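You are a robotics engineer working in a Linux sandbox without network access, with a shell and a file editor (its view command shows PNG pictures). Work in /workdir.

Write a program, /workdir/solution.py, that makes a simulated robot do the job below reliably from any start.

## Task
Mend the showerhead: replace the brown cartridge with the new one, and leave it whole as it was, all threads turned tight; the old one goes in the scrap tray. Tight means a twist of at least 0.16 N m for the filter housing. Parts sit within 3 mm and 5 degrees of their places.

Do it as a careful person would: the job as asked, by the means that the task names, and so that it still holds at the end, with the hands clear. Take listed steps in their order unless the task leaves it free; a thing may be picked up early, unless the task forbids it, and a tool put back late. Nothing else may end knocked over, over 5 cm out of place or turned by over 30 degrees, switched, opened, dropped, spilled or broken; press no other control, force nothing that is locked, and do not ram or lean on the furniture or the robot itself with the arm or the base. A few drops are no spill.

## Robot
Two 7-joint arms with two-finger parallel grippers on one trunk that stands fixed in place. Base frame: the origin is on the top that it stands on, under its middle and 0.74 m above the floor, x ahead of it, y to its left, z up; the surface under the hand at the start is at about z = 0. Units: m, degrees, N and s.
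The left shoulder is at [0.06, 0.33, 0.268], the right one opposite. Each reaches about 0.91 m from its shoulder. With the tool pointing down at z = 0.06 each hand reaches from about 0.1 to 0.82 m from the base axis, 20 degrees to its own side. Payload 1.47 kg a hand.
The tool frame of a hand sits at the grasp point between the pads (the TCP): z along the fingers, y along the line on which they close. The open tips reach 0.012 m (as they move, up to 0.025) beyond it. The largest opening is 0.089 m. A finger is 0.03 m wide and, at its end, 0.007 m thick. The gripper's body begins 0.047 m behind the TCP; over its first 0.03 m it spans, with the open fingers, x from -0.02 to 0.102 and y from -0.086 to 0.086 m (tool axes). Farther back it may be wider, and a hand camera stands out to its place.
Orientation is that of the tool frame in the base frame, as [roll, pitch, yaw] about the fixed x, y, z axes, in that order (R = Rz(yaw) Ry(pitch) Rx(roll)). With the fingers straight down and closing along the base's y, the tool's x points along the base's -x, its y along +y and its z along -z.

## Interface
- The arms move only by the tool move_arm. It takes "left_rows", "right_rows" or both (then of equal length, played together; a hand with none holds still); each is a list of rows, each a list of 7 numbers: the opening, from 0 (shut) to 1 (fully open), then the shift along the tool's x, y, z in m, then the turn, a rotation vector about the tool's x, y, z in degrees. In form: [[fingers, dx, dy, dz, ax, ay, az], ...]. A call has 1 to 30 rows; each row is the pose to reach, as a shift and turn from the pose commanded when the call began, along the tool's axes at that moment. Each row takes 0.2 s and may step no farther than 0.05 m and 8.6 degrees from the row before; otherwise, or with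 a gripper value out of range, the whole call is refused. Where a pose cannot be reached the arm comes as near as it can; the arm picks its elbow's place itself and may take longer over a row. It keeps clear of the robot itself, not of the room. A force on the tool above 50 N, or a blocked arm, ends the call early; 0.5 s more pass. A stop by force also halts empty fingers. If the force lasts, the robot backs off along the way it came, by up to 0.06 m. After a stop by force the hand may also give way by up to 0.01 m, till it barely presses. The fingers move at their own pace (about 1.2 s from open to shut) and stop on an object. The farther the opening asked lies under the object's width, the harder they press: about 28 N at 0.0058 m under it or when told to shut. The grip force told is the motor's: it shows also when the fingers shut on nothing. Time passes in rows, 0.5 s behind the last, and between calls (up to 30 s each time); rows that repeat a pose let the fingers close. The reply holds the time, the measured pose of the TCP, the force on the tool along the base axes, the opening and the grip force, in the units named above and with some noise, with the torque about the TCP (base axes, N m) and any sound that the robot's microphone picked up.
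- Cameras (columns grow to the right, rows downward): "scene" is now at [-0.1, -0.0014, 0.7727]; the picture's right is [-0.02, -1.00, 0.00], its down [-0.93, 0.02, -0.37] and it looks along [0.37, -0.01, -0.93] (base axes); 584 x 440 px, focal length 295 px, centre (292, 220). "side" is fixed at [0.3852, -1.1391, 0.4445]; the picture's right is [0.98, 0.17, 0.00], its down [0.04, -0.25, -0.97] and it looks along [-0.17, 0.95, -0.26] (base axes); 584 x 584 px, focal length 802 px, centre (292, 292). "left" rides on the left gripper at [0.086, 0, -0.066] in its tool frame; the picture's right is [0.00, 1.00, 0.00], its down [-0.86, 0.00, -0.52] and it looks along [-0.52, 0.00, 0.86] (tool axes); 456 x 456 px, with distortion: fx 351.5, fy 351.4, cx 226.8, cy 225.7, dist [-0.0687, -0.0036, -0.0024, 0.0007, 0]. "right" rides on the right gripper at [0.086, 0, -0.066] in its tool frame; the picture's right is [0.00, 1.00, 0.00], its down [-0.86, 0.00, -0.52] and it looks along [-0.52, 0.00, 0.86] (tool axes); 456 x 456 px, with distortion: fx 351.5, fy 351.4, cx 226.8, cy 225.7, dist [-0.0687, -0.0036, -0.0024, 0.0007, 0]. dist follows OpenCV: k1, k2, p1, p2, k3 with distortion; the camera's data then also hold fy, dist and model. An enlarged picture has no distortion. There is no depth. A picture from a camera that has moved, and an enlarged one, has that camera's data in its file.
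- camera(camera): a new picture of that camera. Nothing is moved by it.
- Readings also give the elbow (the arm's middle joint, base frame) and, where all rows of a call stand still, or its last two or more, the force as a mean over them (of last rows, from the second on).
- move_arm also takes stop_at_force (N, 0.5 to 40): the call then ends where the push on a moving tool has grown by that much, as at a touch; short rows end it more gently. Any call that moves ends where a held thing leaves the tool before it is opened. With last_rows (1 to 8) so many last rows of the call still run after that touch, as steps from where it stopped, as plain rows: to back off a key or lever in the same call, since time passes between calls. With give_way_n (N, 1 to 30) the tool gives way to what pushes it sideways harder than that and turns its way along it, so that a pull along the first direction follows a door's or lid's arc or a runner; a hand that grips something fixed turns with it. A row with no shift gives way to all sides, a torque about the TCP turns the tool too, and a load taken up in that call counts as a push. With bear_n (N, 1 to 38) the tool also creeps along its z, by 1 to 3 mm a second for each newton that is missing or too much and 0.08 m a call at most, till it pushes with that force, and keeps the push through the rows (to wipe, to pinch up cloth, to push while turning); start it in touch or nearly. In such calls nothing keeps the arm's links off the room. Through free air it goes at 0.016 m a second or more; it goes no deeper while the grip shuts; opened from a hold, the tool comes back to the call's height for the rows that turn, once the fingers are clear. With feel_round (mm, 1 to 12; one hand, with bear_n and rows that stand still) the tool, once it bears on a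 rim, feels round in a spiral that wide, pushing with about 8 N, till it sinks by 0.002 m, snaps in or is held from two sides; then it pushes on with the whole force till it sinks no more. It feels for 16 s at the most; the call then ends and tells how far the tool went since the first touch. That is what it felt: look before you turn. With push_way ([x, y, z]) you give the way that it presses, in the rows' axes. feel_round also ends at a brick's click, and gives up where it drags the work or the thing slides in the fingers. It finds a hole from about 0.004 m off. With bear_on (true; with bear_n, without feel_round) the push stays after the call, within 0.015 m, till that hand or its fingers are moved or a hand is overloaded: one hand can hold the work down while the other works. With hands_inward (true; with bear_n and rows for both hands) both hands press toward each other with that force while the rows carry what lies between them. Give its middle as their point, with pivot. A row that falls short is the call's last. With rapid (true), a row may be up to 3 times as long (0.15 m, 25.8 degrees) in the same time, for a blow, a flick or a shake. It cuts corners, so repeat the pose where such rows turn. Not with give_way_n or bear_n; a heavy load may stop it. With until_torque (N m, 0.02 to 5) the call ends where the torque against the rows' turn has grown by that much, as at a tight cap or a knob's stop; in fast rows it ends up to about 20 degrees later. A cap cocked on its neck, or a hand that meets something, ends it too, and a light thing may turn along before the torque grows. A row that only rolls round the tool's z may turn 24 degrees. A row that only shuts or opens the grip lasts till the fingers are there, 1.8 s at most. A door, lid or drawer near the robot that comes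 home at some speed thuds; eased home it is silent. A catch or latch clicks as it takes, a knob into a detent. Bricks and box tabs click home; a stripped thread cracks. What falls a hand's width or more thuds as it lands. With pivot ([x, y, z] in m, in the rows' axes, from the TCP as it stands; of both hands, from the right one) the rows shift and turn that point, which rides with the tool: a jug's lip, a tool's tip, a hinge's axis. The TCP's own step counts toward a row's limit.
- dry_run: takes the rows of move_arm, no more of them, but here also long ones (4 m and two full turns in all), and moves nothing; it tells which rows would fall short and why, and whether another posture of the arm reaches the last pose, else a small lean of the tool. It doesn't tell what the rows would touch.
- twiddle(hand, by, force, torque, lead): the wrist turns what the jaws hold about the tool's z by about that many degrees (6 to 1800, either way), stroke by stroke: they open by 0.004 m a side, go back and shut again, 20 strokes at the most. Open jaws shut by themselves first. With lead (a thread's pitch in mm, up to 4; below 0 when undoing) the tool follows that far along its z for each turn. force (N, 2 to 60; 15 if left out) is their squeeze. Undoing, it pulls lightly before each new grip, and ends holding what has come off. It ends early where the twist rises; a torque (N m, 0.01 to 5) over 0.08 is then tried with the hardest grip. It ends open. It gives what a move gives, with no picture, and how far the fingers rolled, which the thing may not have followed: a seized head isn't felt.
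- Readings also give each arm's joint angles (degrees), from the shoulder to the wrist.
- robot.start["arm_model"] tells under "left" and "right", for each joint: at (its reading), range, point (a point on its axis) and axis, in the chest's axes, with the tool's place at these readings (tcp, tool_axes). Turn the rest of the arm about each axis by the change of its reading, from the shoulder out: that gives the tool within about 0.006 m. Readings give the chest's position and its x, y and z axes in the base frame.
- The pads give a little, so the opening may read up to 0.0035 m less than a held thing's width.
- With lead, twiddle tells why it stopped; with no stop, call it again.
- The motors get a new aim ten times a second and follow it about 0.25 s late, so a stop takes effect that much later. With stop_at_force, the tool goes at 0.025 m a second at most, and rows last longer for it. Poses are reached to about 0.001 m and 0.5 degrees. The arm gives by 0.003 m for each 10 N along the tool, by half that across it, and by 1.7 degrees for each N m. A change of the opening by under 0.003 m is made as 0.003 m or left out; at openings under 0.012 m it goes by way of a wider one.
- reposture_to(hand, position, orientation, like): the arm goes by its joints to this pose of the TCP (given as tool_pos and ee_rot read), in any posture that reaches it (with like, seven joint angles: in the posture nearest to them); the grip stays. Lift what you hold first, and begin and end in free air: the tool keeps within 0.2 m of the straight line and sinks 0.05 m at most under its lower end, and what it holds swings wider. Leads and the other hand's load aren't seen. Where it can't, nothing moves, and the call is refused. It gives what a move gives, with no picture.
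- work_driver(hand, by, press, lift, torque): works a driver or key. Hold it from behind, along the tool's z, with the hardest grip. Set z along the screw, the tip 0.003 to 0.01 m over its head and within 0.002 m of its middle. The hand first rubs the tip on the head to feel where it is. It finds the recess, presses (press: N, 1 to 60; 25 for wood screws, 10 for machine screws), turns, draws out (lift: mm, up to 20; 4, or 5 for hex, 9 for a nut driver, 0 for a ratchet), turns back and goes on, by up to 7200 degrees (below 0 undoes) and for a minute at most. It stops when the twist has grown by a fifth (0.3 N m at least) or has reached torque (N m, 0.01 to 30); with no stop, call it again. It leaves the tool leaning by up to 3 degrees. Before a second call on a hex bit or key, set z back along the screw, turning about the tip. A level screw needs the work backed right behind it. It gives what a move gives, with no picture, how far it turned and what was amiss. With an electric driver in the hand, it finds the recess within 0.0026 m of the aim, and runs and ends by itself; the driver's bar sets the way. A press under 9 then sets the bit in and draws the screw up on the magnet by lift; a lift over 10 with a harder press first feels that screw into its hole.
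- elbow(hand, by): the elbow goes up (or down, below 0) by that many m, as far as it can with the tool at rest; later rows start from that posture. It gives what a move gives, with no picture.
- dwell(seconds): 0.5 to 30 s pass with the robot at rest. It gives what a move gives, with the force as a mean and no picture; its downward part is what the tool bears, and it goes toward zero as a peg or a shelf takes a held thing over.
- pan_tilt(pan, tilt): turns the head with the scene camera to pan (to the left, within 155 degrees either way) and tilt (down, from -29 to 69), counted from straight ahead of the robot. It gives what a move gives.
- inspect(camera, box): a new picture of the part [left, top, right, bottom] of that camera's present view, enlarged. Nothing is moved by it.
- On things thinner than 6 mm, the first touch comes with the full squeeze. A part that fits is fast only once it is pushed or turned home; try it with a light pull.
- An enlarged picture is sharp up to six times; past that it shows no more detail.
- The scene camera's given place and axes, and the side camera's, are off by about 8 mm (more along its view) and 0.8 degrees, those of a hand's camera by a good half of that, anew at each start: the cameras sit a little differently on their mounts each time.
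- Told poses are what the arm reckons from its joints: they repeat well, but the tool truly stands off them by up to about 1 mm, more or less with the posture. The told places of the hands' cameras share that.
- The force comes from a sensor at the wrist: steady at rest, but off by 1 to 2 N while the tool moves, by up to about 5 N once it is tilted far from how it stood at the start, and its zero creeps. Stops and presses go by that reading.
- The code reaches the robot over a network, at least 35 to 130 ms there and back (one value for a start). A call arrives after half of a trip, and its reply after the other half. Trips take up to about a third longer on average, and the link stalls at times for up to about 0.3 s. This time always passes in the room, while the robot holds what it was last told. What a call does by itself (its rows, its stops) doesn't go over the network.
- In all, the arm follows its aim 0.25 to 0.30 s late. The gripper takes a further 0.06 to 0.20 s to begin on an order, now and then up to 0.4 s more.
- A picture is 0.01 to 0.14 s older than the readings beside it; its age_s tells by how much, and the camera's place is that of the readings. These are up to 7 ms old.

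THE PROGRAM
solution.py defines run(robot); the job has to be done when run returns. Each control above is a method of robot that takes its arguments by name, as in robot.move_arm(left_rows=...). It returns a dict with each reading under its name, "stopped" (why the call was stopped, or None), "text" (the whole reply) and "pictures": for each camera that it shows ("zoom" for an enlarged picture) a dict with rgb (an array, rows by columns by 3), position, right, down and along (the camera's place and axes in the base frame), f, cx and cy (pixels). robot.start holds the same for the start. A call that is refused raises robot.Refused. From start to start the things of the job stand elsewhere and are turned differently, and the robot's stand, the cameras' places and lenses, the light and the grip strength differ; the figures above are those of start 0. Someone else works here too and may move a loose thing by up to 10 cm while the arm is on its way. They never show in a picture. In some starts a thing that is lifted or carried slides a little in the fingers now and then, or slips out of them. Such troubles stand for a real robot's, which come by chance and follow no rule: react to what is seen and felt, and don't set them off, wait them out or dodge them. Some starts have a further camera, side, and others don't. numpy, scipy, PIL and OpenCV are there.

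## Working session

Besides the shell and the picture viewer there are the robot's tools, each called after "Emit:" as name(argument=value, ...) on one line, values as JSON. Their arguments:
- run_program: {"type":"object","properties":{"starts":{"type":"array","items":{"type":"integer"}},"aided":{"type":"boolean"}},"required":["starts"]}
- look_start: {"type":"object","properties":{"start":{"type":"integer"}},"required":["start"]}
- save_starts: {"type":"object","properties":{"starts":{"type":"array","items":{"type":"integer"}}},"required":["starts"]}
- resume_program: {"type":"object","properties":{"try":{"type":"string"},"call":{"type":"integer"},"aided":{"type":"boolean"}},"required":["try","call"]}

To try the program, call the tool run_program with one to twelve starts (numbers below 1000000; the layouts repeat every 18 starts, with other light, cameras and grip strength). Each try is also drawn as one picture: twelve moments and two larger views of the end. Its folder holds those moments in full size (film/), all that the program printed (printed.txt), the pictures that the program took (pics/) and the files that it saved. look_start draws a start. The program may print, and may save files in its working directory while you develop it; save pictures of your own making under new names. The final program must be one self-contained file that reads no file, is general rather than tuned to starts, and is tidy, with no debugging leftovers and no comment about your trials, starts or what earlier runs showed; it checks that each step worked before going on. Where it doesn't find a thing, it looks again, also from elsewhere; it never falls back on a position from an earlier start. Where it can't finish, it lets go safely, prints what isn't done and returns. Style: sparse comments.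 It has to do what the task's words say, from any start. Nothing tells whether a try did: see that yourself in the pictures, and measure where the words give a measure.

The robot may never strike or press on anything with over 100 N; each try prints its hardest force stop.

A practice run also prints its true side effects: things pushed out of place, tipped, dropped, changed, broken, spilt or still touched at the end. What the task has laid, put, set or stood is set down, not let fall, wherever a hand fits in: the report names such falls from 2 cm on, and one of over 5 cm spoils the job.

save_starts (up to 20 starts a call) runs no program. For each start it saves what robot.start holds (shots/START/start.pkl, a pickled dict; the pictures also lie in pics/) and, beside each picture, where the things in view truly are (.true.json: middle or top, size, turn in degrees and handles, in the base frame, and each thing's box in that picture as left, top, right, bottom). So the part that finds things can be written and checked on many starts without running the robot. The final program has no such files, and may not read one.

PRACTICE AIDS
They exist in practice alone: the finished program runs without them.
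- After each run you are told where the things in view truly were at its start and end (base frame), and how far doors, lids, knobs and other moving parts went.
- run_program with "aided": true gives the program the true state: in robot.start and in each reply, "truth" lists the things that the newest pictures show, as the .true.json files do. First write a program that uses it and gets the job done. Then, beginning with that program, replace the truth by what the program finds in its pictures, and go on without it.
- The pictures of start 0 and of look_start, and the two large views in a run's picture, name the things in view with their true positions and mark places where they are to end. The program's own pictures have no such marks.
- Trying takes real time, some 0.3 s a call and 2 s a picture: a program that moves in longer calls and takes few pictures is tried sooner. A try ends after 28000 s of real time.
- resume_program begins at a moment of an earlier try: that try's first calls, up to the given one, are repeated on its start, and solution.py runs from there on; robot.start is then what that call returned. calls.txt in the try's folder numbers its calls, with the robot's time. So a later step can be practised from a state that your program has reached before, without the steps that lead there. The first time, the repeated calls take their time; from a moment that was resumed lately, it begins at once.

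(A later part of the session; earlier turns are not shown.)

```bash
cd /workdir; cat src/d_plan.py
```

```text
# ---------------------------------------------------------------- planning

HOVER = 0.19
SWIVEL = 57.0
YAWS = np.arange(0, 360, 12.0)
FORK_TILT, PULL_TILT = 45.0, 15.0
FORK_PATH = ((0.09, 0.16), (0.05, 0.078), (0.014, 0.0425))


def spacing(balls, others):
    """Like gap_to, where each posture has its own others."""
    return (length(balls[..., None, :3] - others[..., None, :, :3]) - others[..., None, :, 3]).min(-1) - balls[..., 3]


class Ways:
    """Straight moves of one arm, traced from many postures at once. Those that meet something drop out."""

    def __init__(self, planner, arm, q, pose, ease):
        self.planner, self.arm = planner, arm
        self.trail, self.stops, self.ease = q[:, None], pose[:, None], ease
        self.held = self.where = self.onward = self.span = None

    def __len__(self):
        return len(self.ease)

    def __getitem__(self, index):
        ways = copy.copy(self)
        ways.trail, ways.stops, ways.ease = self.trail[index], self.stops[index], self.ease[index]
        return ways

    @property
    def pose(self):
        return self.stops[:, -1]

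    @property
    def yaw(self):
        return self.stops[:, -1, 3]

    @property
    def cost(self):
        moves = 1.5 * length(self.trail[:, 0] - self.arm.q) + length(np.diff(self.trail, axis=1)).sum(1)
        return moves / 500 - 60 * np.minimum(self.ease, 0.03)

    def best(self, count=1):
        """The cheapest ways, leaving out those that are much alike."""
        order = np.argsort(self.cost)
        kinds = np.column_stack([self.trail[order, 0] // 30, self.stops[order, 0, 3] // 6])
        return self[order[np.sort(np.unique(kinds, axis=0, return_index=True)[1])[:count]]]

    def to(self, goal, at=(), held=None):
        """Trace on to the goal poses; the parts at the given places are meant to be met."""
        if not len(self):
            return self
        ways = self[np.arange(len(self))]
        q, steps = ways.trail[:, -1].copy(), []
        for pose in between(ways.pose, goal, 0.025, 12):
            live = np.flatnonzero(ways.ease > 0)
            if len(live):
                moved = self.arm.follow(q[live], pose[live])
                ease = self.planner.ease(self.arm, moved, at, held.balls(pose[live]) if held else None)
                smooth = (abs(moved - q[live]).max(-1) < 22) & (length(self.arm.tool(moved)[0] - pose[live, :3]) < 0.001)
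                q[live], ways.ease[live] = moved, np.where(smooth, np.minimum(ways.ease[live], ease), -1)
            steps.append(q.copy())
        ways.trail = np.concatenate([ways.trail, np.stack(steps, 1)], 1)
        ways.stops = np.concatenate([ways.stops, goal[:, None]], 1)
        return ways[ways.ease > 0]

    def level(self, z, at=(), held=None):
        return self.to(self.pose * [1, 1, 0, 1, 1] + [0, 0, z, 0, 0], at, held)


class Tree:
    """Postures, each joined to an earlier one by a clear line."""

    def __init__(self, roots):
        self.nodes, self.parents = roots, np.full(len(roots), -1)

    def nearest(self, postures):
        return length(postures[:, None] - self.nodes).argmin(1)

    def add(self, parents, postures):
        new = length(postures - self.nodes[parents]) > 1e-6
        self.nodes, self.parents = np.concatenate([self.nodes, postures[new]]), np.concatenate([self.parents, parents[new]])
        return postures[new]

    def branch(self, posture):
        """The postures from this one back to its root."""
        index, postures = self.nearest(posture[None])[0], []
        while index >= 0:
            postures.append(self.nodes[index])
            index = self.parents[index]
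        return postures


def cheapest(options):
    return min((ways.best() for ways in options if ways), key=lambda way: way.cost[0], default=None)


class Planner:
    """Finds postures and ways that keep clear of the robot, the room and the parts."""

    def __init__(self, arms, room, parts):
        self.arms, self.room, self.parts = arms, room, parts
        self.random = np.random.default_rng(0)
        self.shunned, self.reserved, self.places, self.comfort = [], [], None, {}
        self.stock = {arm: self.airy_postures(arm) for arm in arms}

    def other(self, arm):
        return self.arms[arm is self.arms[0]]

    def airy_postures(self, arm):
        way, reach, z, yaw, tilt = self.random.uniform([-180, 0.2, 0.22, 0, -35], [180, 0.6, 0.42, 360, 25], (4000, 5)).T
        poses = np.column_stack([arm.shoulder[:2] + heading(way) * reach[:, None], z, yaw, tilt])
        q = arm.postures(poses, 24)[0]
        q = self.random.permutation(q[(arm.slack(q) > 18) & (arm.swivel(q) < SWIVEL - 10)])[:12000]
        return q[self.margin(arm, q) > 0.01][:2500]

    def posts(self, without=()):
        """The parts that stand about, as (place, radius, top)."""
        return [(part.place, radius, part.foot + top) for part in self.parts for radius, top in part.tiers
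                if part.place is not None and all(length(part.place - place) > 0.02 for place in without)]

    def space(self, places, without=()):
        """How far the bare table reaches round each place."""
        gaps = [length(places - place) - radius for place, radius, *_ in self.posts(without) + FEET]
        return np.min([lookup(self.room.space, places), *gaps], 0)

    def margin(self, arm, q, at=(), load=None):
        """By how much the postures are clearer than they need be, the other arm's moving links aside."""
        balls = arm.balls(q)
        moving, far, near = (balls[..., links, :] for links in (arm.link >= 2, arm.link >= 5, arm.link <= 2))
        gaps = [spacing(far, near) - 0.018, gap_to(moving, TRUNK_BERTH) - 0.008,
                4 * (moving[..., :-FINGER_BALLS, 2] - moving[..., :-FINGER_BALLS, 3] - 0.008),
                self.room.gaps(balls[..., arm.link == 1, :]) + 0.01,
                length(moving[..., :3] - self.other(arm).shoulder - [0, 0, 0.04]) - moving[..., 3] - 0.085]
        if load is not None:
            gaps.append(gap_to(load, TRUNK) - 0.015)
            moving = np.concatenate([moving, load], -2)
        gaps.append(self.room.gaps(moving) - 0.01)
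        for place, radius, top in self.posts(at):
            aside, above = length(moving[..., :2] - place) - radius, moving[..., 2] - top
            gaps.append(np.hypot(np.maximum(aside, 0), np.maximum(above, 0)) - moving[..., 3] - 0.006)
        return np.concatenate(gaps, -1).min(-1)

    def ease(self, arm, q, at=(), load=None):
        return np.minimum(self.margin(arm, q, at, load), 0.002 * (arm.slack(q) - 12))

    def clearance(self, arm, q):
        """The margin in free air, with the load and the other arm. The robot does not keep to postures with a low elbow."""
        balls, load = arm.balls(q), arm.load(q)
        gaps = [np.minimum(self.margin(arm, q, load=load), 0.002 * (SWIVEL - arm.swivel(q)))[..., None], load[..., 2] - 0.06,
                gap_to(np.concatenate([balls, load], -2), self.other(arm).body) - 0.022,
                spacing(load, balls[..., arm.link <= 3, :]) - 0.02]
        return np.concatenate(gaps, -1).min(-1)

    def starts(self, arm, poses, at=()):
        q, index = arm.postures(poses, 12)
        ease = np.minimum(self.ease(arm, q, at), 0.002 * (SWIVEL - arm.swivel(q))) if len(q) else np.zeros(0)
        ways = Ways(self, arm, q, poses[index], ease)
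        for failed in self.shunned:
            ways.ease[length(q - failed) < 25] = -1
        return ways[ways.ease > 0]

    def here(self, arm):
        return Ways(self, arm, arm.q[None], arm.pose[None], np.ones(1))

    def chart(self):
        """For places on the table: the share of yaws at which each hand gets down there."""
        self.places = GRID[::3, ::3][self.room.space[::3, ::3] > 0.05]
        parts = [part.place for part in self.parts if part.place is not None]
        for arm in self.arms:
            shares = []
            for places in np.array_split(self.places, 8):
                poses = pose_at(places[:, None], 0.056, YAWS[::3])
                q, index = arm.postures(poses.reshape(-1, 5), 18)
                easy = np.zeros(poses.shape[:2])
                easy.flat[index[self.ease(arm, q, parts) > 0.008]] = 1
                shares.append(easy.mean(1))
            self.comfort[arm] = np.concatenate(shares)

    def reserve(self, *ways):
        """Keep parts from being put down where the arms pass on these ways."""
        self.reserved = [way.arm.balls(way.trail[0, ::2]).reshape(-1, 4) for way in ways if way]

    def spots(self, part, cost, *teams):
        """Free places for the part that a hand of each team gets to, the cheapest first and no two close together."""
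        places = self.places
        space = self.space(places, [] if part.place is None or part.base else [part.place]) - part.radius
        for balls in self.reserved:
            space = np.minimum(space, gap_to(part.balls(places, np.zeros(len(places))), balls).min(-1) + 0.01)
        comfort = np.min([np.max([self.comfort[arm] for arm in team], 0) for team in teams], 0)
        cost = cost(places) - 4 * np.minimum(space, 0.08) - 0.5 * np.minimum(comfort, 0.6)
        cost[(space < 0.03) | (comfort == 0)] = np.inf
        while cost.min() < np.inf:
            place = places[cost.argmin()]
            cost[length(places - place) < 0.05] = np.inf
            yield place

    def carry(self, ways, held, where):
        """From the grasp on: lift the part clear, take it over, set it down and leave."""
        part, source, goal = held.part, held.place(ways.pose[0]), place_of(where)
        foot = part.foot_on(where)
        below = [other.foot + other.height for other in self.parts if other.place is not None and part not in (other, other.base)
                 and min(length(other.place - source), length(other.place - goal)) < 0.02]
        clear = max(below, default=0) + 0.015
        ends = np.unique(self.starts(ways.arm, held.pose(goal, foot, YAWS[::2]), [goal]).yaw)
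        across = (goal - source)[::-1] * [-1, 1]
        found = None
        for rise, bend in itertools.product((0, 0.05, 0.1), (0, 0.3, -0.3, 0.6, -0.6)) if len(ends) else ():
            if not bend:
                lifted = ways.to(held.raised(ways.pose, clear + rise + held.hold), [source], held).best(60)
            index, end = np.nonzero(abs(wrap(ends - lifted.yaw[:, None])) < 150)
            trial = lifted[index]
            over = held.pose(goal, clear + rise, trial.yaw + wrap(ends[end] - trial.yaw))
            trial = trial.to((trial.pose + over) / 2 + [*bend * across, 0, 0, 0], [source, goal], held)
            if trial:
                trial = trial.to(held.pose(goal, clear + rise, 2 * trial.yaw - trial.stops[:, -2, 3]), [source, goal], held)
            found = cheapest([found, trial.best(30).level(foot + held.hold, [goal], held).level(HOVER, [goal])])
            if found and found.ease[0] > 0.7 * min(ways.ease.max(), 0.012):
                break
        if found:
            found.held, found.where = held, where
        return found

    def swing(self, ways, held, where):
        """From the grasp on: lift the part, and bring it down from any posture over its goal."""
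        source, goal = held.place(ways.pose[0]), place_of(where)
        up = ways.best() if ways.pose[0, 2] > HOVER - 0.01 else ways.to(held.raised(ways.pose, HOVER), [source], held).best()
        down = self.starts(ways.arm, held.pose(goal, HOVER - held.hold, YAWS), [goal])
        down = down.level(held.part.foot_on(where) + held.hold, [goal], held).level(HOVER, [goal]).best()
        if not (up and down):
            return None
        up.held, up.where, up.onward, up.ease = held, where, down, np.minimum(up.ease, down.ease)
        return up

    def grasps(self, part):
        """Ways down to the part as (grasp, ways): upright, and with a lean where it stands on the table."""
        options = []
        for tilt, slant in ((0, 0), (15, 0.27), (30, 0.5), (10, 0), (20, 0.15), (-15, -0.1)):
            if tilt and (part.base or tilt != 15 and any(ways.ease.max(initial=0) > 0.006 for _, ways in options)):
                break
            held = Grasp(part, part.hold + 0.0001 * abs(tilt), tilt, slant=slant)
            above = held.raised(held.pose(part.place, part.foot, YAWS + tilt / 2), HOVER)
            options += [(held, self.descend(self.starts(arm, above), held)) for arm in self.arms]
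        return options

    @staticmethod
    def descend(ways, held):
        return ways.to(held.pose(held.part.place, held.part.foot, ways.yaw), [held.part.place])

    def direct(self, grasps, where):
        """The plainest way to take a part there in one go that is not much tighter than another."""
        best = None
        for lean, plan in itertools.product((False, True), (self.carry, self.swing)):
            options = [(held, ways) for held, ways in grasps if ways and lean == bool(held.tilt)
                       and not (lean and isinstance(where, Head)) and (plan == self.carry or isinstance(held.part, Cartridge))]
            worth = best.ease[0] + 0.003 if best else 0
            way = worth < 0.011 and cheapest(plan(ways, held, where) for held, ways in options if ways.ease.max() > worth)
            if way and way.ease[0] > worth:
                best = way
        return best

    def transfer(self, part, grasps, where):
        """A way to take the part where it belongs, or to a place from which it gets there. None asks for any free place."""
        grasps = [(held, ways) for held, ways in grasps if ways]
        if not grasps:
            return None
        source = grasps[0][0].place(grasps[0][1].pose[0])
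        goal, best, teams = source, None, [[ways.arm for _, ways in grasps]]
        if where is not None:
            goal, best = place_of(where), self.direct(grasps, where)
            teams.append([arm for arm in self.arms if self.starts(arm, pose_at(goal, HOVER, YAWS, 0), [goal])] or self.arms)
        worth = best.ease[0] + 0.008 if best else 0
        enough = min(0.012, max(ways.ease.max() for _, ways in grasps) - 0.001)
        spots = self.spots(part, lambda places: length(places - source) + length(places - goal), *teams)
        for tried, spot in enumerate(itertools.islice(spots, 30)):
            if best and (worth > enough or tried > 5):
                break
            way = self.direct(grasps, spot) if length(spot - source) > 0.03 else None
            if way and way.ease[0] > worth:
                onward = way
                if where is not None:
                    before = part.base or part.spot
                    part.stand(spot)
                    onward = self.direct(self.grasps(part), where)
                    part.stand(before)
                if onward and onward.ease[0] > worth:
                    best, worth = way, min(way.ease[0], onward.ease[0])
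        return best

    @staticmethod
    def stroke(options, place):
        """Down round the housing, the longest turn to the left that is easy, and up again."""
        options, found = [ways.to(pose_at(place, 0.084, ways.yaw), [place]) for ways in options], None
        for span in (150, 120, 90, 60, 40):
            way = cheapest(ways.to(ways.pose + [0, 0, 0, span, 0], [place]).level(HOVER, [place]) for ways in options)
            if way and (not found or way.ease[0] > found.ease[0] + 0.003):
                found, way.span = way, span
            if found and found.ease[0] > 0.01:
                break
        return found

    def turning(self, place):
        return self.stroke([self.starts(arm, pose_at(place, HOVER, YAWS), [place]) for arm in self.arms], place)

    def fork(self, ways, place):
        """Down at a slant, so that the fingers lie on the disc on both sides of the collar."""
        for back, z in FORK_PATH[1:]:
            ways = ways.to(pose_at(place, z, ways.yaw, FORK_TILT, back), [place])
        return ways

    @staticmethod
    def pair(forks, pulls):
        """The best of the ways to hold down and to pull that face each other and leave the arms apart."""
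        i, j = np.nonzero(abs(wrap(forks.yaw[:, None] - pulls.yaw - 180)) < 15)
        order = np.argsort(forks.cost[i] + pulls.cost[j])[:500]
        forks, pulls = forks[i[order]], pulls[j[order]]
        hands = (forks.arm.link[:, None] == 6) & (pulls.arm.link == 6)
        for first, second in itertools.product((0, -1), repeat=2) if forks else ():
            a, b = forks.arm.balls(forks.trail[:, first])[:, :, None], pulls.arm.balls(pulls.trail[:, second])[:, None]
            gaps = np.where(hands, 1, length(a[..., :3] - b[..., :3]) - a[..., 3] - b[..., 3]).min((1, 2))
            forks.ease = np.minimum(forks.ease, gaps - 0.022)
        if forks and forks.ease.max() > 0:
            forks.ease = pulls.ease = np.minimum(forks.ease, pulls.ease)
            best = [np.argmin(np.where(forks.ease > 0, forks.cost + pulls.cost, np.inf))]
            return forks[best], pulls[best]
        return None

    def pincer(self, held):
        """Ways for one hand to hold the head down while the other pulls the cartridge."""
        place, (back, z), pairs = held.part.place, FORK_PATH[0], []
        for holder, puller in itertools.permutations(self.arms):
            forks = self.fork(self.starts(holder, pose_at(place, z, YAWS, FORK_TILT, back), [place]), place)
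            if forks:
                pulls = self.descend(self.starts(puller, held.pose(place, HOVER - held.hold, YAWS), [place]), held)
                pairs.append(pulls and self.pair(forks.best(150), pulls.best(150)))
        return min(filter(None, pairs), key=lambda pair: pair[0].cost[0] + pair[1].cost[0], default=None)

    def route(self, arm, goals, barred):
        """Postures by which the hand gets to one of the goals, in straight lines of the joints."""
        ends = np.array([arm.q, *goals])
        least = self.clearance(arm, ends) - 0.002

        def advance(a, b, berth):
            """The last clear posture on each line from a to b."""
            q = np.linspace(a, b, 2 + int(abs(b - a).max() / 3), axis=1)
            needed = np.minimum((least + 0.0002 * length(q[..., None, :] - ends)).min(-1), berth)
            clear = (self.clearance(arm, q) >= needed) & (arm.slack(q) >= min(arm.slack(ends).min(), 12))
            clear &= arm.tool(q)[0][..., 2] < 0.6
            for posture in barred:
                clear &= length(q - posture) > 7
            return q[np.arange(len(q)), np.cumprod(clear[:, 1:], 1).sum(1)]

        trees = Tree(ends[:1]), Tree(ends[1:])
        for attempt in range(150):
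            berth = np.interp(attempt, (16, 90), (0.015, 0.002))
            growing, other = trees[::1 if attempt % 2 else -1]
            tips = growing.nodes
            if attempt:
                strewn = self.random.choice(tips, 20) + self.random.normal(0, 25, (20, 7))
                aims = np.concatenate([self.random.choice(self.stock[arm], 12), strewn])
                parents = growing.nearest(aims)
                steps = aims - tips[parents]
                steps *= 30 / np.maximum(abs(steps).max(1, keepdims=True), 30)
                tips = growing.add(parents, advance(tips[parents], tips[parents] + steps, berth))
            if len(tips):
                tips = tips[np.argsort(length(tips - other.nodes[other.nearest(tips)]))[:3]]
                parents = other.nearest(tips)
                reached = advance(other.nodes[parents], tips, berth)
                other.add(parents, reached)
                for tip in tips[length(reached - tips) < 1e-6]:
                    way, rest = [arm.q], trees[0].branch(tip)[-2::-1] + trees[1].branch(tip)[1:]
                    while rest:
                        ahead = np.array(rest)
                        open_to = length(advance(way[-1] + 0 * ahead, ahead, berth) - ahead) < 1e-6
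                        skip = max(np.flatnonzero(open_to), default=0)
                        way, rest = way + [rest[skip]], rest[skip + 1:]
                    return way
        return None

    def travel(self, arm, goals):
        """Go to one of the goals, round the postures that the robot refuses. Tells whether there was a route."""
        barred = []
        while len(barred) < 10 and (way := self.route(arm, goals, barred)):
            stages = [q for a, b in zip(way, way[1:]) for q in np.linspace(a, b, 2 + int(abs(b - a).max() / 35))[1:]]
            try:
                for q in stages:
                    before = arm.q
                    arm.repose(q)
                    if length(arm.balls(q) - arm.balls(arm.q)).max() > 0.035:
                        raise Refusal
                return True
            except Refusal:
                barred += [q, (q + before) / 2]
        return False

    def make_way(self, arm, postures, berth=0.05):
        """Take the other arm out of the space that this one needs in the postures."""
        other = self.other(arm)
        needed = arm.balls(postures[np.linspace(0, len(postures) - 1, 10).astype(int)]).reshape(-1, 4)
        if gap_to(other.body, needed).min() > berth:
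            return
        stock = self.random.permutation(self.stock[other])[:1200]
        stock = stock[self.clearance(other, stock) > 0.02]
        gaps = np.concatenate([gap_to(other.balls(some), needed).min(-1) for some in np.array_split(stock, 8)])
        for least, count in ((berth + 0.05, 12), (berth, 40), (0.025, 80)):
            goals = stock[gaps > least]
            if len(goals) and self.travel(other, goals[np.argsort(length(goals - other.q))[:count]]):
                return
        raise Trouble(f"the {other.side} arm could not make way")

    def begin(self, way, together=False):
        """Bring a hand to the start of a way; together leaves the other hand where it is, if that can be."""
        arm, start = way.arm, way.trail[0, 0]
        if not together:
            self.make_way(arm, way.trail[0])
        if length(start - arm.q) > 12 and not self.travel(arm, [start]):
            self.make_way(arm, np.concatenate([np.linspace(arm.q, start, len(way.trail[0])), way.trail[0]]), 0.1)
            if not self.travel(arm, [start]):
                self.shunned.append(start)
                raise Trouble(f"the {arm.side} arm found no route")
        arm.reach(way.stops[0, 0])
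```

```bash
cd /workdir; cat src/e_bench.py
```

```text
# ---------------------------------------------------------------- finding and moving things

NUDGES = 0.0022 * np.array([(0, 0), (-1, 0), (1, 0), (0, 1), (0, -1), (-1, -1), (-1, 1), (1, 1), (1, -1), (2, 0), (-2, 0)])


class Bench:
    """The robot at its table: finds the parts and moves them about."""

    def __init__(self, robot, parts):
        self.parts, readings = parts, dict(robot.start)
        self.arms = [Arm(robot, readings, side) for side in ("left", "right")]
        self.call = self.arms[0].call
        self.mounts = {arm.side: Mount(arm) for arm in self.arms}
        for side, mount in self.mounts.items():
            mount.correct(View(side, robot.start["pictures"][side]))
        self.tones, self.room, self.planner = {}, None, None

    def shoot(self, camera):
        view = View(camera, self.call("camera", camera=camera)["pictures"][camera])
        if camera in self.mounts:
            view = self.mounts[camera].correct(view)
        view.hide(np.concatenate([TRUNK] + [arm.body for arm in self.arms]))
        return view

    def look(self, camera):
        view = self.shoot(camera)
        tones = view.tones(GRID[self.planner.space(GRID) > 0.015])
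        if len(tones) > 40:
            self.tones[camera] = np.median(tones, 0)
        view.mark_table(self.tones.get(camera, self.tones["scene"]))
        return view

    def survey(self, wanted):
        """Map the table with the head's camera and the hands' ones, and find the wanted parts."""
        views = []
        for pan in (75, 150, -150, -75, 0):
            self.call("pan_tilt", pan=pan, tilt=69)
            views.append(self.shoot("scene"))
        near = GRID[(abs(GRID - [0.1, 0]) < [0.12, 0.3]).all(-1)]
        self.tones["scene"] = np.median(np.concatenate([view.tones(near) for view in views]), 0)
        for view in views:
            view.mark_table(self.tones["scene"])
        self.room = Room(views)
        self.planner = Planner(self.arms, self.room, self.parts)
        for arm in self.arms:
            self.rise(arm, 0.325)
        for count, view in enumerate(self.scout(self.room.top & (abs(GRID - [0.2, 0]) < [0.26, 0.68]).all(-1), 14), 1):
            views.append(view)
            self.room.carve(view)
            self.room.clear()
            if count >= 7 and all(part.place is not None or self.locate(part, views, 0.8) for part in wanted):
                break
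        for part in wanted:
            if part.place is None and not self.locate(part, views, 0.25):
                raise Trouble(f"the {part.name} was not found")
        self.room.clear([(part.place, part.radius) for part in wanted])
        self.planner.chart()

    def rise(self, arm, z):
        """Lift a hand straight up as far as that brings it nearer to nothing."""
        q, top, least = arm.q, arm.pose, min(self.planner.clearance(arm, arm.q), 0.01) - 0.002
        for pose in between(arm.pose, np.maximum(arm.pose, [-9, -9, z, -np.inf, -90]), 0.02, 8):
            q = arm.follow(q, pose)
            if self.planner.clearance(arm, q) < least or arm.slack(q) < 10:
                break
            top = pose
        arm.go(top)

    def scout(self, zone, count):
        """Pictures of a zone of the grid, each from the place where a free hand sees the most that is new."""
        zone = zone & (np.indices(zone.shape) % 3 == 0).all(0)
        cells, unseen, eyes = at_height(GRID[zone], 0.02), np.ones(zone.sum()), [np.full(3, 9.0)]
        for _ in range(count):
            options = []
            for arm in (arm for arm in self.arms if not arm.held):
                q = self.planner.stock[arm]
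                q = q[np.argsort(length(q - arm.q))[:900]]
                q = q[self.planner.clearance(arm, q) > 0.022][:400]
                place, turn = arm.tool(q)
                eye = place + turn @ CAMERA
                rays = cells - eye[:, None]
                right, down, along = np.moveaxis(unit(rays) @ turn @ CAMERA_AXES.T, -1, 0)
                seen = (np.maximum(abs(right), abs(down)) < 0.58 * along) & ((down < 0.1 * along) | (abs(right) < 0.3 * along))
                for ball in TRUNK[::2]:
                    ahead = (ball[:3] - eye)[:, None]
                    nearest = np.clip((unit(rays) * ahead).sum(-1), 0, length(rays))
                    seen &= length(unit(rays) * nearest[..., None] - ahead) > ball[3] + 0.01
                worth = seen * unit(rays)[..., 2] ** 2
                gain = worth @ (unseen * np.where(self.room.height[zone] > 0, 2.5, 1)) / (1 + length(q - arm.q) / 500)
                gain *= np.minimum(length(eye[:, None] - eyes).min(1) / 0.15, 1)
                options += [(gain[i], arm, q[i], worth[i]) for i in np.argsort(-gain)[:3]]
            for _, arm, q, worth in sorted(options, key=lambda option: -option[0]):
                if self.planner.travel(arm, [q]):
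                    view = self.look(arm.side)
                    eyes.append(view.place)
                    unseen *= 1 - 0.8 * worth
                    yield view
                    break

    def find(self, part, views, needed=0.2, near=None, reach=0.13):
        """The part's place, near a given one or among the unknown things, if the views agree on it."""
        places = patch([0, 0], 0.9, 0.004) if near is None else patch(near, reach, 0.004)
        possible = lookup(np.float32(self.room.top), places) > 0.5
        if near is None:
            possible &= lookup(np.float32(ndimage.binary_dilation(self.room.bound > 0, iterations=4)), places) > 0.5
        for place, radius in FEET:
            possible &= length(places - place) > radius
        others = [other.balls(other.place, other.foot) for other in self.parts
                  if other.place is not None and part not in (other, other.base) and not isinstance(other, Tray)]
        total, looks = np.zeros(possible.shape), []
        for view in views:
            view = copy.copy(view)
            view.hidden = view.hidden.copy()
            view.hide(np.concatenate(others + [np.zeros((0, 4))]))
            fit, shown = np.zeros((2, *possible.shape))
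            fit[possible], shown[possible] = part.match(view, places[possible])
            weight = (shown > 0.35) * (0.3 if view.name == "scene" else 1)
            total += (ndimage.maximum_filter(fit, 7) - 0.5) * weight
            looks.append((view, ndimage.uniform_filter(fit, 2) * weight * np.sqrt(shown)))
        if total.max() < needed:
            return None
        if near is not None:
            # The top of a tall thing looks like a larger one farther off.
            doubt = 8 * np.minimum(length(places - near), 0.03) + 2.5 * length(places - views[-1].place[:2])
            total = np.where(total < needed, -9, total - doubt)
        around = length(places - places[np.unravel_index(total.argmax(), total.shape)]) < 0.03
        view, fit = max(looks, key=lambda look: look[1][around].max())
        return part.measure(view, places[around][fit[around].argmax()])

    def locate(self, part, *arguments, **options):
        place = self.find(part, *arguments, **options)
        if place is not None:
            part.stand(place)
        return place is not None

    def search(self, part, near):
        """Look for a part that is not where it was, from one place after another."""
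        views = []
        for view in self.scout(self.room.top & (length(GRID - near) < 0.2), 8):
            views = views[-2:] + [view]
            if self.locate(part, views, 0.3, near, 0.25):
                return
        raise Trouble(f"the {part.name} was lost")

    def sight(self, arm, part):
        """Measure where the part is, or what it stands on. Tells whether that is still where it was."""
        part = part.base or part
        before = part.place
        if not self.locate(part, [self.look(arm.side)], near=before):
            self.search(part, before)
            return False
        return length(part.place - before) < 0.015

    def approach(self, part, plan, check):
        """Bring a hand over the part by the way that plan gives; check traces that way again from there."""
        for _ in range(6):
            way = plan()
            if not way:
                raise Trouble(f"no hand can get at the {part.name}")
            way.arm.grip(OPENING)
            self.planner.begin(way)
            if self.sight(way.arm, part):
                checked = check(way, self.planner.here(way.arm))
                if checked:
                    return checked
                self.planner.shunned.append(way.trail[0, 0])
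        raise Trouble(f"the hand did not get over the {part.name}")

    def close_in(self, arm, part, pose):
        """Go to the pose that goes with the part's place, measure the part from there and follow it."""
        arm.reach(pose())
        if not self.sight(arm, part):
            raise Trouble(f"the {(part.base or part).name} has moved")
        arm.reach(pose())

    @staticmethod
    def take(arm, held, grasp):
        if not arm.go(grasp, step=0.005, stop_at_force=7):
            raise Trouble(f"the hand met something at the {held.part.name}")
        arm.grip(held.part.squeeze)
        arm.held = held
        if not arm.holds:
            arm.held = None
            raise Trouble(f"the fingers missed the {held.part.name}")

    def fetch(self, part, where):
        """Take hold of the part with the hand that gets it furthest."""
        planner = self.planner
        way = self.approach(part, lambda: planner.transfer(part, planner.grasps(part), where),
                            lambda way, here: planner.descend(here, way.held) and way)
        arm, held = way.arm, way.held
        above = max(part.foot + max(part.height + 0.026, held.hold + 0.04), 0.13 * isinstance(part.base, Head))
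        above += 0.02 * isinstance(part, Head)
        self.close_in(arm, part, lambda: held.raised(held.pose(part.place, part.foot, arm.pose[3]), above))
        self.take(arm, held, held.pose(part.place, part.foot, arm.pose[3]))
        return arm

    def deliver(self, arm, where):
        """Carry the held part toward where it belongs and set it down. Tells whether it is there now."""
        held, part, goal = arm.held, arm.held.part, where
        for _ in range(5):
            way = self.planner.transfer(part, [(held, self.planner.here(arm))], goal)
            if not way:
                raise Trouble(f"there is no way to carry the {part.name}")
            self.planner.make_way(arm, way.trail[0])
            if part.place is not None:
                self.lift(arm)
            for pose in way.stops[0, 1:2 if way.onward else 4]:
                arm.reach(pose, step=0.02)
            if way.onward:
                self.planner.begin(way.onward)
            if isinstance(way.where, Part) and not self.sight(arm, way.where):
                continue
            over = held.pose(place_of(way.where), arm.pose[2] - held.hold, arm.pose[3])
            arm.reach(over)
            if self.seat(arm, way.where) if isinstance(way.where, Head) else self.set_down(arm, way.where):
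                return where is None or way.where is where
            arm.level(over[2], step=0.005)
            # It may have slid in the fingers; standing it on the table allows a fresh grasp.
            goal = None
        raise Trouble(f"the {part.name} would not go to its place")

    def lift(self, arm):
        """Lift the part a little and feel that nothing else comes along."""
        part = arm.held.part
        arm.shift(z=0.008, step=0.002)
        if not isinstance(part, Head) and arm.force[2] < -2.6:
            arm.shift(z=-0.008, step=0.002)
            self.release(arm)
            raise Stuck(f"the {part.name} is still fast")
        part.stand(None)

    def seat(self, arm, head):
        """Lower the held part onto the head, feeling round if it lands on a rim. Tells whether it went in."""
        part, over = arm.held.part, arm.pose.copy()
        z = part.seat + part.proud + arm.held.hold
        for nudge in NUDGES @ attitude(over)[:2, :2].T:
            arm.shift(*over[:2] + nudge - arm.pose[:2])
            landed = arm.land(z, part.push)
            if landed < 0:
                break
            if landed < z + part.leeway:
                arm.bear(1.5, 0)
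                part.stand(head)
                self.release(arm)
                return True
            arm.level(landed + 0.004, step=0.002)
        return False

    def set_down(self, arm, where):
        """Stand the held part on the table or in the tray, and see that it is there."""
        held, part = arm.held, arm.held.part
        z = part.foot_on(where) + held.hold
        if not 0 < arm.land(z, 3, np.clip(held.hold - 0.025, 0.006, 0.025)) < z + 0.02:
            return False
        arm.bear(1.5, 0)
        part.stand(where if isinstance(where, Tray) else held.place(arm.pose))
        self.release(arm)
        if not part.base:
            self.sight(arm, part)
        elif self.find(part, [self.look(arm.side)], near=where.place, reach=0.05) is None:
            raise Trouble(f"the {part.name} does not show in the {where.name}")
        return True

    def release(self, arm):
        arm.held = None
        arm.grip(OPENING)
        arm.level(max(HOVER, arm.pose[2]), step=0.015)
        arm.tare()

    def recover(self):
        """After a mishap: note what has slipped out of the fingers, and take the empty hands up."""
        for arm in self.arms:
            if arm.held and not arm.holds:
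                part, arm.held = arm.held.part, None
                if part.place is None:
                    part.stand(arm.place[:2])
            if not arm.held:
                self.release(arm)

    def persist(self, action, *arguments, tries=4):
        """Do something, and begin it anew after a mishap."""
        for left in range(tries - 1, -1, -1):
            try:
                return action(*arguments)
            except Trouble as trouble:
                if not left or isinstance(trouble, Stuck):
                    raise
                print(f"Trying again: {trouble}.")
                self.recover()

    def bring(self, part, where):
        """Take a part onto another, to a place, or with None to any free place."""
        def move():
            return self.deliver(next((arm for arm in self.arms if arm.held), None) or self.fetch(part, where), where)

        if not any(self.persist(move) for _ in range(5)):
            raise Trouble(f"the {part.name} would not go to its place")
```

```bash
cd /workdir; cat src/f_job.py; cat dev/debug.py; cat dev/mk.sh dev/lg.sh dev/simall.sh
```

```text
# ---------------------------------------------------------------- the job

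PITCH, THREAD, TIGHT = 0.003, 1150, 0.26


class Job(Bench):
    def __init__(self, robot):
        cartridge = dict(tiers=[(0.021, 0.054)], hold=0.056, width=0.041, seat=0.024)
        self.head = Head("spray head", [(0.055, 0.02), (0.029, 0.056)], PALE, (0.055, 0.01, 0.01), hold=0.099, width=0.0575)
        self.housing = Part("filter housing", [(0.029, 0.087)], PALE, (0.0278, 0.0635, 0.062), hold=0.055, width=0.0575,
                            seat=0.044, proud=0.0095, leeway=0.004)
        self.vitamin = Vitamin("vitamin cartridge", [(0.021, 0.034)], GREEN + PALE, (0.0205, 0, 0.02), hold=0.0265,
                               width=0.041, squeeze=0.038, seat=0.072, leeway=0.002)
        self.old = Cartridge("brown cartridge", paint=BROWN, outline=(0.021, 0.048, 0.048), **cartridge)
        self.new = Cartridge("new cartridge", paint=PALE, outline=(0.021, 0, 0.048), leeway=0.02, push=18, **cartridge)
        self.tray = Tray("scrap tray", [(0.088, 0.022)], RED, seat=0.004)
        for part in (self.housing, self.vitamin, self.old):
            part.stand(self.head)
        super().__init__(robot, [self.head, self.housing, self.vitamin, self.old, self.new, self.tray])
        self.pulling = Grasp(self.old, 0.0605, PULL_TILT, 0.006)
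        self.home = self.bench = self.top = None

    def steps(self):
        return [
            ("find the parts", lambda: self.survey([self.head, self.tray, self.new])),
            ("take off the filter housing", self.take_off_housing),
            ("take off the strainer and the vitamin cartridge", lambda: self.bring(self.vitamin, None)),
            ("pull out the brown cartridge", lambda: self.persist(self.pull_out)),
            ("put the brown cartridge in the scrap tray", lambda: self.bring(self.old, self.tray)),
            ("put in the new cartridge", lambda: self.bring(self.new, self.head)),
            ("press the new cartridge home", lambda: self.persist(self.press_home)),
            ("put back the vitamin cartridge and the strainer", self.put_on_vitamin),
            ("put on the filter housing", lambda: self.bring(self.housing, self.head)),
            ("screw the filter housing tight", lambda: self.persist(self.screw_on)),
            ("stand the showerhead in its place", self.put_back),
        ]

    def make_room(self):
        """Move the showerhead if the two hands cannot work on it where it stands."""
        head, planner = self.head, self.planner
        if self.bench is not None and length(head.place - self.bench) < 0.015:
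            return
        found, best = head.place, (0, None, None)
        grasps = planner.grasps(head)
        planner.reserve(cheapest(ways for _, ways in planner.grasps(self.new)))
        spots = planner.spots(head, lambda places: 2 * length(places - found), *([arm] for arm in self.arms))
        for tried, spot in enumerate(itertools.chain([found], itertools.islice(spots, 40))):
            if best[0] > 0.015 - 0.0005 * tried:
                break
            head.stand(spot)
            pair = planner.pincer(self.pulling)
            turn = pair and planner.turning(spot)
            head.stand(found)
            worth = min(pair[0].ease[0], turn.ease[0], turn.span / 6000) + 0.008 * (tried == 0) if turn else 0
            if tried and worth > best[0]:
                move = planner.direct(grasps, spot)
                worth = min(worth, move.ease[0] + 0.004) if move else 0
            if worth > best[0]:
                best = worth, spot, pair
        _, self.bench, pair = best
        if not pair:
            raise Trouble("there is no place where both hands can work")
        planner.reserve(*pair)
        if self.bench is not found:
            self.home = found if self.home is None else self.home
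            self.bring(head, self.bench)
        planner.reserve(*pair, planner.transfer(self.new, planner.grasps(self.new), head))

    def put_back(self):
        if self.home is not None and length(self.head.place - self.home) > 0.025:
            self.bring(self.head, self.home)

    def over_housing(self):
        """Bring a hand round the housing. Gives it, with the two yaws between which it can turn."""
        head, planner = self.head, self.planner
        way = self.approach(head, lambda: planner.turning(head.place), lambda _, here: planner.stroke([here], head.place))
        arm = way.arm
        self.close_in(arm, head, lambda: pose_at(head.place, 0.16, arm.pose[3]))
        arm.grip(0.074)
        if not arm.level(0.101, step=0.005, stop_at_force=6):
            raise Trouble("the hand met something at the filter housing")
        return arm, arm.pose[3], arm.pose[3] + way.span

    def regrip(self, arm, yaw, palm=0.0):
        """Open, roll to the yaw and take the housing again; with palm, bear down on its top first and give its height."""
        arm.grip(0.072)
        arm.go(pose_at(self.head.place, 0.101, arm.pose[3]))
        arm.shift(yaw=yaw - arm.pose[3], turn=20)
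        arm.tare()
        top = arm.land(0.084, palm) + PALM if palm else None
        if abs(arm.grip(0) - self.housing.width) > 0.004 or palm and top < 0:
            raise Trouble("the fingers missed the filter housing")
        return top

    def unscrew(self):
        """The palm presses the loose head on the table while the thread is broken free; after that it turns lightly."""
        self.make_room()
        arm, first, last = self.over_housing()
        self.regrip(arm, min(first + 90, last))
        for press in (20, 28, 35, 35):
            top = self.regrip(arm, first, press)
            self.top = self.top or top
            arm.shift(yaw=min(last - first, 50), turn=4)
            loose = abs(arm.twist) < 0.17
            arm.bear(2, 0)
            if loose:
                break
        else:
            raise Trouble("the filter housing would not come loose")
        for _ in range(math.ceil((THREAD - (top - self.top) / PITCH * 360) / (last - first))):
            self.regrip(arm, first)
            arm.shift(yaw=last - first, turn=15)
        self.release(arm)
        self.housing.foot = self.housing.seat + self.housing.proud

    def take_off_housing(self):
        for _ in range(3):
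            self.persist(self.unscrew)
            with suppress(Stuck):
                return self.bring(self.housing, None)
        raise Trouble("the filter housing stays on its thread")

    def pincer(self):
        """Bring one hand over the brown cartridge and the other to face it. Gives the first, and the way of the second."""
        planner, head = self.planner, self.head
        pair = planner.pincer(self.pulling)
        if not pair:
            self.bench, head.hold, head.width = None, self.old.seat + self.old.hold, self.old.width
            try:
                self.make_room()
            finally:
                head.hold, head.width = self.housing.seat + self.housing.hold, self.housing.width
            raise Trouble("the two hands could not get at the brown cartridge")
        fork, pull = pair
        for arm in self.arms:
            arm.grip(OPENING)
        planner.begin(pull)
        if not self.sight(pull.arm, head):
            raise Trouble("the spray head has moved")
        planner.begin(fork, together=True)
        if length(pull.arm.pose[:3] - pull.stops[0, 0, :3]) < 0.02:
            if not self.sight(pull.arm, head):
                raise Trouble("the spray head has moved")
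            fork = planner.fork(planner.here(fork.arm), head.place)
            if fork and planner.descend(planner.here(pull.arm), self.pulling):
                return pull.arm, fork
        planner.shunned += [way.trail[0, 0] for way in pair]
        raise Trouble("the two hands did not get to the brown cartridge")

    def pull_out(self):
        """One hand's fingers lie on the disc and hold it down while the other hand pulls."""
        if self.old.base is not self.head:
            return
        puller, fork = self.persist(self.pincer, tries=6)
        holder, (away, slant, down) = fork.arm, fork.stops[0]
        grasp = self.pulling.pose(self.head.place, self.old.seat, puller.pose[3])
        holder.grip(0.07)
        puller.grip(0.06)
        holder.reach(slant)
        try:
            if not holder.go(down + [0, 0, 0.008, 0, 0], step=0.005, stop_at_force=6) or holder.land(down[2], 7, 0.008) < 0:
                raise Trouble("the fingers did not come to lie on the disc")
            puller.reach(grasp + [0, 0, 0.03, 0, 0])
            self.take(puller, self.pulling, grasp)
            puller.shift(z=0.01, step=0.002)
            if not puller.shift(z=0.04, step=0.004) or puller.force[2] < -2.6:
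                raise Trouble("the brown cartridge did not come out")
            self.old.stand(None)
            puller.reach(grasp + [0, 0, 0.08, 0, 0])
        finally:
            if self.old.base:
                self.release(puller)
            holder.level(max(down[2] + 0.008, holder.pose[2]))
            holder.go(slant)
            holder.go(away)
        self.planner.reserve()

    def press_home(self):
        """Push on the cartridge with the shut fingertips; their height tells whether it is seated."""
        head, planner, seated = self.head, self.planner, self.new.seat + self.new.height + TIPS

        def plan(options):
            return cheapest(ways.to(pose_at(head.place, seated, ways.yaw), [head.place]) for ways in options)

        arm = self.approach(head, lambda: plan(planner.starts(arm, pose_at(head.place, HOVER, YAWS)) for arm in self.arms),
                            lambda _, here: plan([here])).arm
        arm.grip(0)
        arm.reach(pose_at(head.place, 0.15, arm.pose[3]))
        home = any(abs(arm.land(seated, force) - seated) < 0.002 for force in (16, 28, 38))
        arm.shift(z=0.025)
        self.release(arm)
        if not home:
            raise Trouble("the new cartridge is not seated")

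    def put_on_vitamin(self):
        self.bring(self.vitamin, self.head)
        arm = min(self.arms, key=lambda arm: length(arm.place[:2] - self.head.place))
        if self.vitamin.hub(self.look(arm.side), self.head.place) < 0.5:
            raise Trouble("the strainer does not show on top")

    def screw_on(self):
        """Run the housing down lightly, then tighten it with the palm pressing the head on the table."""
        arm, first, last = self.over_housing()
        for _ in range(math.ceil((THREAD + 500) / (last - first))):
            self.regrip(arm, last)
            arm.bear(7, 0.09)
            if not arm.shift(z=-PITCH * (last - first) / 360, yaw=first - last, until_torque=0.1):
                break
        for _ in range(4):
            top = self.regrip(arm, last, 18)
            twist, tight = 0.0, False
            while not tight and arm.pose[3] > max(first, last - 60):
                arm.shift(yaw=-1.5)
                tight, twist = min(twist, arm.twist) >= TIGHT, arm.twist
            arm.bear(2, 0)
            if tight:
                break
        self.release(arm)
        if not tight or top > self.top + 0.002:
            raise Trouble("the filter housing is not screwed home")

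    def leave(self):
        """Stand whatever is still held on the table, and take the hands clear."""
        self.recover()
        for arm in self.arms:
            if arm.held:
                with suppress(Trouble):
                    self.deliver(arm, None)
            if arm.held:
                with suppress(Trouble):
                    arm.land(arm.held.hold, 3, 0.02)
                self.release(arm)
            if self.planner:
                self.rise(arm, 0.28)


def run(robot):
    job = Job(robot)
    steps = job.steps()
    for index, (_, step) in enumerate(steps):
        try:
            step()
        except Trouble as trouble:
            print(f"Stopped: {trouble}. Not done: {'; '.join(name for name, _ in steps[index:])}.")
            break
    with suppress(Trouble):
        job.leave()


# ---- practice only
import pickle, time, traceback
np.set_printoptions(precision=4, suppress=True, linewidth=170)
LOG = open("log.txt", "w")
def note(*a):
    print(*a, file=LOG, flush=True)
_say = print
NAMES = {"vitamin cartridge": "vitamin cartridge"}
def truth(rd, name):
    for t in rd.get("truth", []) or []:
        if t["name"] == name and ("centre" in t or name == "scrap tray"):
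            return t
class Spy:
    def __init__(s, robot):
        s.robot, s.n, s.start, s.Refused, s.rd = robot, 0, robot.start, robot.Refused, dict(robot.start)
    def __getattr__(s, name):
        def call(**k):
            s.n += 1
            try:
                r = getattr(s.robot, name)(**k); s.rd.update(r)
            except s.Refused as e:
                note("#%d REFUSED" % s.n, name, str(e)[:80], k.get("hand"), "L", s.rd["left_joint angles"], "R", s.rd["right_joint angles"], "like", np.round(k.get("like", 0), 1).tolist()); raise
            if name == "reposture_to":
                off = abs(np.array(r[k["hand"] + "_joint angles"]) - k["like"]).max()
                if off > 15: note("#%d OFF" % s.n, k["hand"], round(off), r[k["hand"] + "_joint angles"], np.round(k["like"]))
            extra = [l for l in r["text"].split("\n") if not l.startswith(("left_", "right_", "chest", "head pan", "time_s", "taken")) and "joints allow" not in l and l.strip()]
            extra = [e for e in extra if "changed by as much as was asked" not in e]
            if extra and name != "camera": note("  #%d" % s.n, name, [e[:230] for e in extra])
            return r
        return call
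def wrap_method(cls, name, after):
    f = getattr(cls, name)
    def g(self, *a, **k):
        t = time.process_time(); r = f(self, *a, **k); after(self, a, r, time.process_time() - t); return r
    setattr(cls, name, g)
def located(self, a, r, t):
    part = a[0]; tr = truth(SPY.rd, part.name)
    err = None if r is None or not tr else ((r - (tr.get("centre") or tr["top"])[:2]) * 1000).round(1)
    note("#%d locate" % SPY.n, part.name, a[1][-1].name, r, "err", err, "z %.3f" % a[1][-1].place[2], tr and tr.get("tilt"))
    if len(a[1]) < 4:
        v = a[1][-1]
        LOOKS.append(dict(n=SPY.n, name=part.name, foot=part.foot, found=r is not None, place=part.place if r is None else r, rgb=np.uint8(v.rgb.clip(0, 255)), hidden=np.packbits(v.hidden > 0.5), cam=(v.name, v.lens, v.place, v.axes),
                          tone=self.tones.get(v.name), truth=SPY.rd.get("truth"), arms={x.side: (x.pose, x.held and x.held.part.name) for x in self.arms}))
    for arm in self.arms:
        tr = arm.held and truth(SPY.rd, arm.held.part.name)
        if tr:
            d = np.array(tr["centre"]) - arm.place; c, s_ = heading(arm.pose[3])
            note("     held", arm.held.part.name, "back,side,z", (1000 * np.array([d[0] * c + d[1] * s_, d[1] * c - d[0] * s_, d[2]])).round(1), "tilt", tr.get("tilt"))
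LOOKS = []
wrap_method(Bench, "find", located)
wrap_method(Arm, "land", lambda s, a, r, t: note("#%d land" % SPY.n, s.side, s.held and s.held.part.name, "z %.4f" % a[0], "d %.1f" % (1000 * (r - a[0])), s.force.round(1)))
TW = []
def shifted(s, a, r, t):
    if abs(s.twist) > 0.06 and s.read("finger_gap") < 0.06: note("#%d   twist %.2f yaw %.1f" % (SPY.n, s.twist, s.pose[3]), s.force.round(1))
wrap_method(Arm, "shift", shifted)
wrap_method(Job, "make_room", lambda s, a, r, t: note("#%d bench" % SPY.n, s.home, s.bench, "%.1fs" % t))
wrap_method(Planner, "transfer", lambda s, a, r, t: note("#%d transfer" % SPY.n, a[0].name, r and (r.arm.side, getattr(r.where, "name", r.where), "tilt", r.held.tilt, "swing" * bool(r.onward), "ease %.3f" % r.ease[0], r.stops[0, :, 3].round(), r.stops[0, :, 2]), "%.1fs" % t))
wrap_method(Planner, "route", lambda s, a, r, t: note("#%d route" % SPY.n, a[0].side, None if r is None else len(r), "%.1fs" % t))
wrap_method(Planner, "begin", lambda s, a, r, t: note("#%d begin" % SPY.n, a[0].arm.side, a[0].arm.pose, "dq", abs(a[0].arm.q - a[0].trail[0, 0]).max().round(), "ease %.3f" % a[0].ease[0], getattr(a[0], "span", "")))
def print(*a, **k):
    if k: return _say(*a, **k)
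    note("#%d" % SPY.n, *a)
    if str(a[0]).startswith(("Stopped", "Trying", "END", "Trace")): _say("#%d" % SPY.n, str(a[0]).split(" Not done")[0], *a[1:])
_run = run
def run(robot):
    global SPY
    SPY = Spy(robot)
    try:
        _run(SPY)
    except Exception:
        print(traceback.format_exc()[-1500:])
    LOG.close(); pickle.dump(LOOKS, open('looks.pkl', 'wb'))
#!/bin/bash
cd /workdir; cat src/*.py > tmp/final.py; if [ "$1" = final ]; then cp tmp/final.py solution.py; else cat tmp/final.py dev/debug.py $1 > solution.py; fi; python -m py_compile solution.py; python -m pyflakes tmp/final.py 2>/dev/null; wc -l tmp/final.py
#!/bin/bash
sed 's/array//g; s/  */ /g; s/np.float64//g' /workdir/runs/$1/log.txt | grep -v ' route [a-z]* [0-9]' | cut -c1-${2:-200}
#!/bin/bash
cd /workdir/dev; export OMP_NUM_THREADS=1 OPENBLAS_NUM_THREADS=1; rm -f ../tmp/fail_*.pkl ../tmp/sim_*.txt
echo ${@:-0 1 2 3 4 5 6 7 8 9 10 11 12 13 14 15 16 17} | tr ' ' '\n' | xargs -P2 -I{} sh -c 'timeout 400 python sim.py {} > ../tmp/sim_{}.txt 2>&1'
for n in ${@:-0 1 2 3 4 5 6 7 8 9 10 11 12 13 14 15 16 17}; do sed 's/array//g; s/  */ /g' ../tmp/sim_$n.txt | cut -c1-190 | uniq | head -14; done
```

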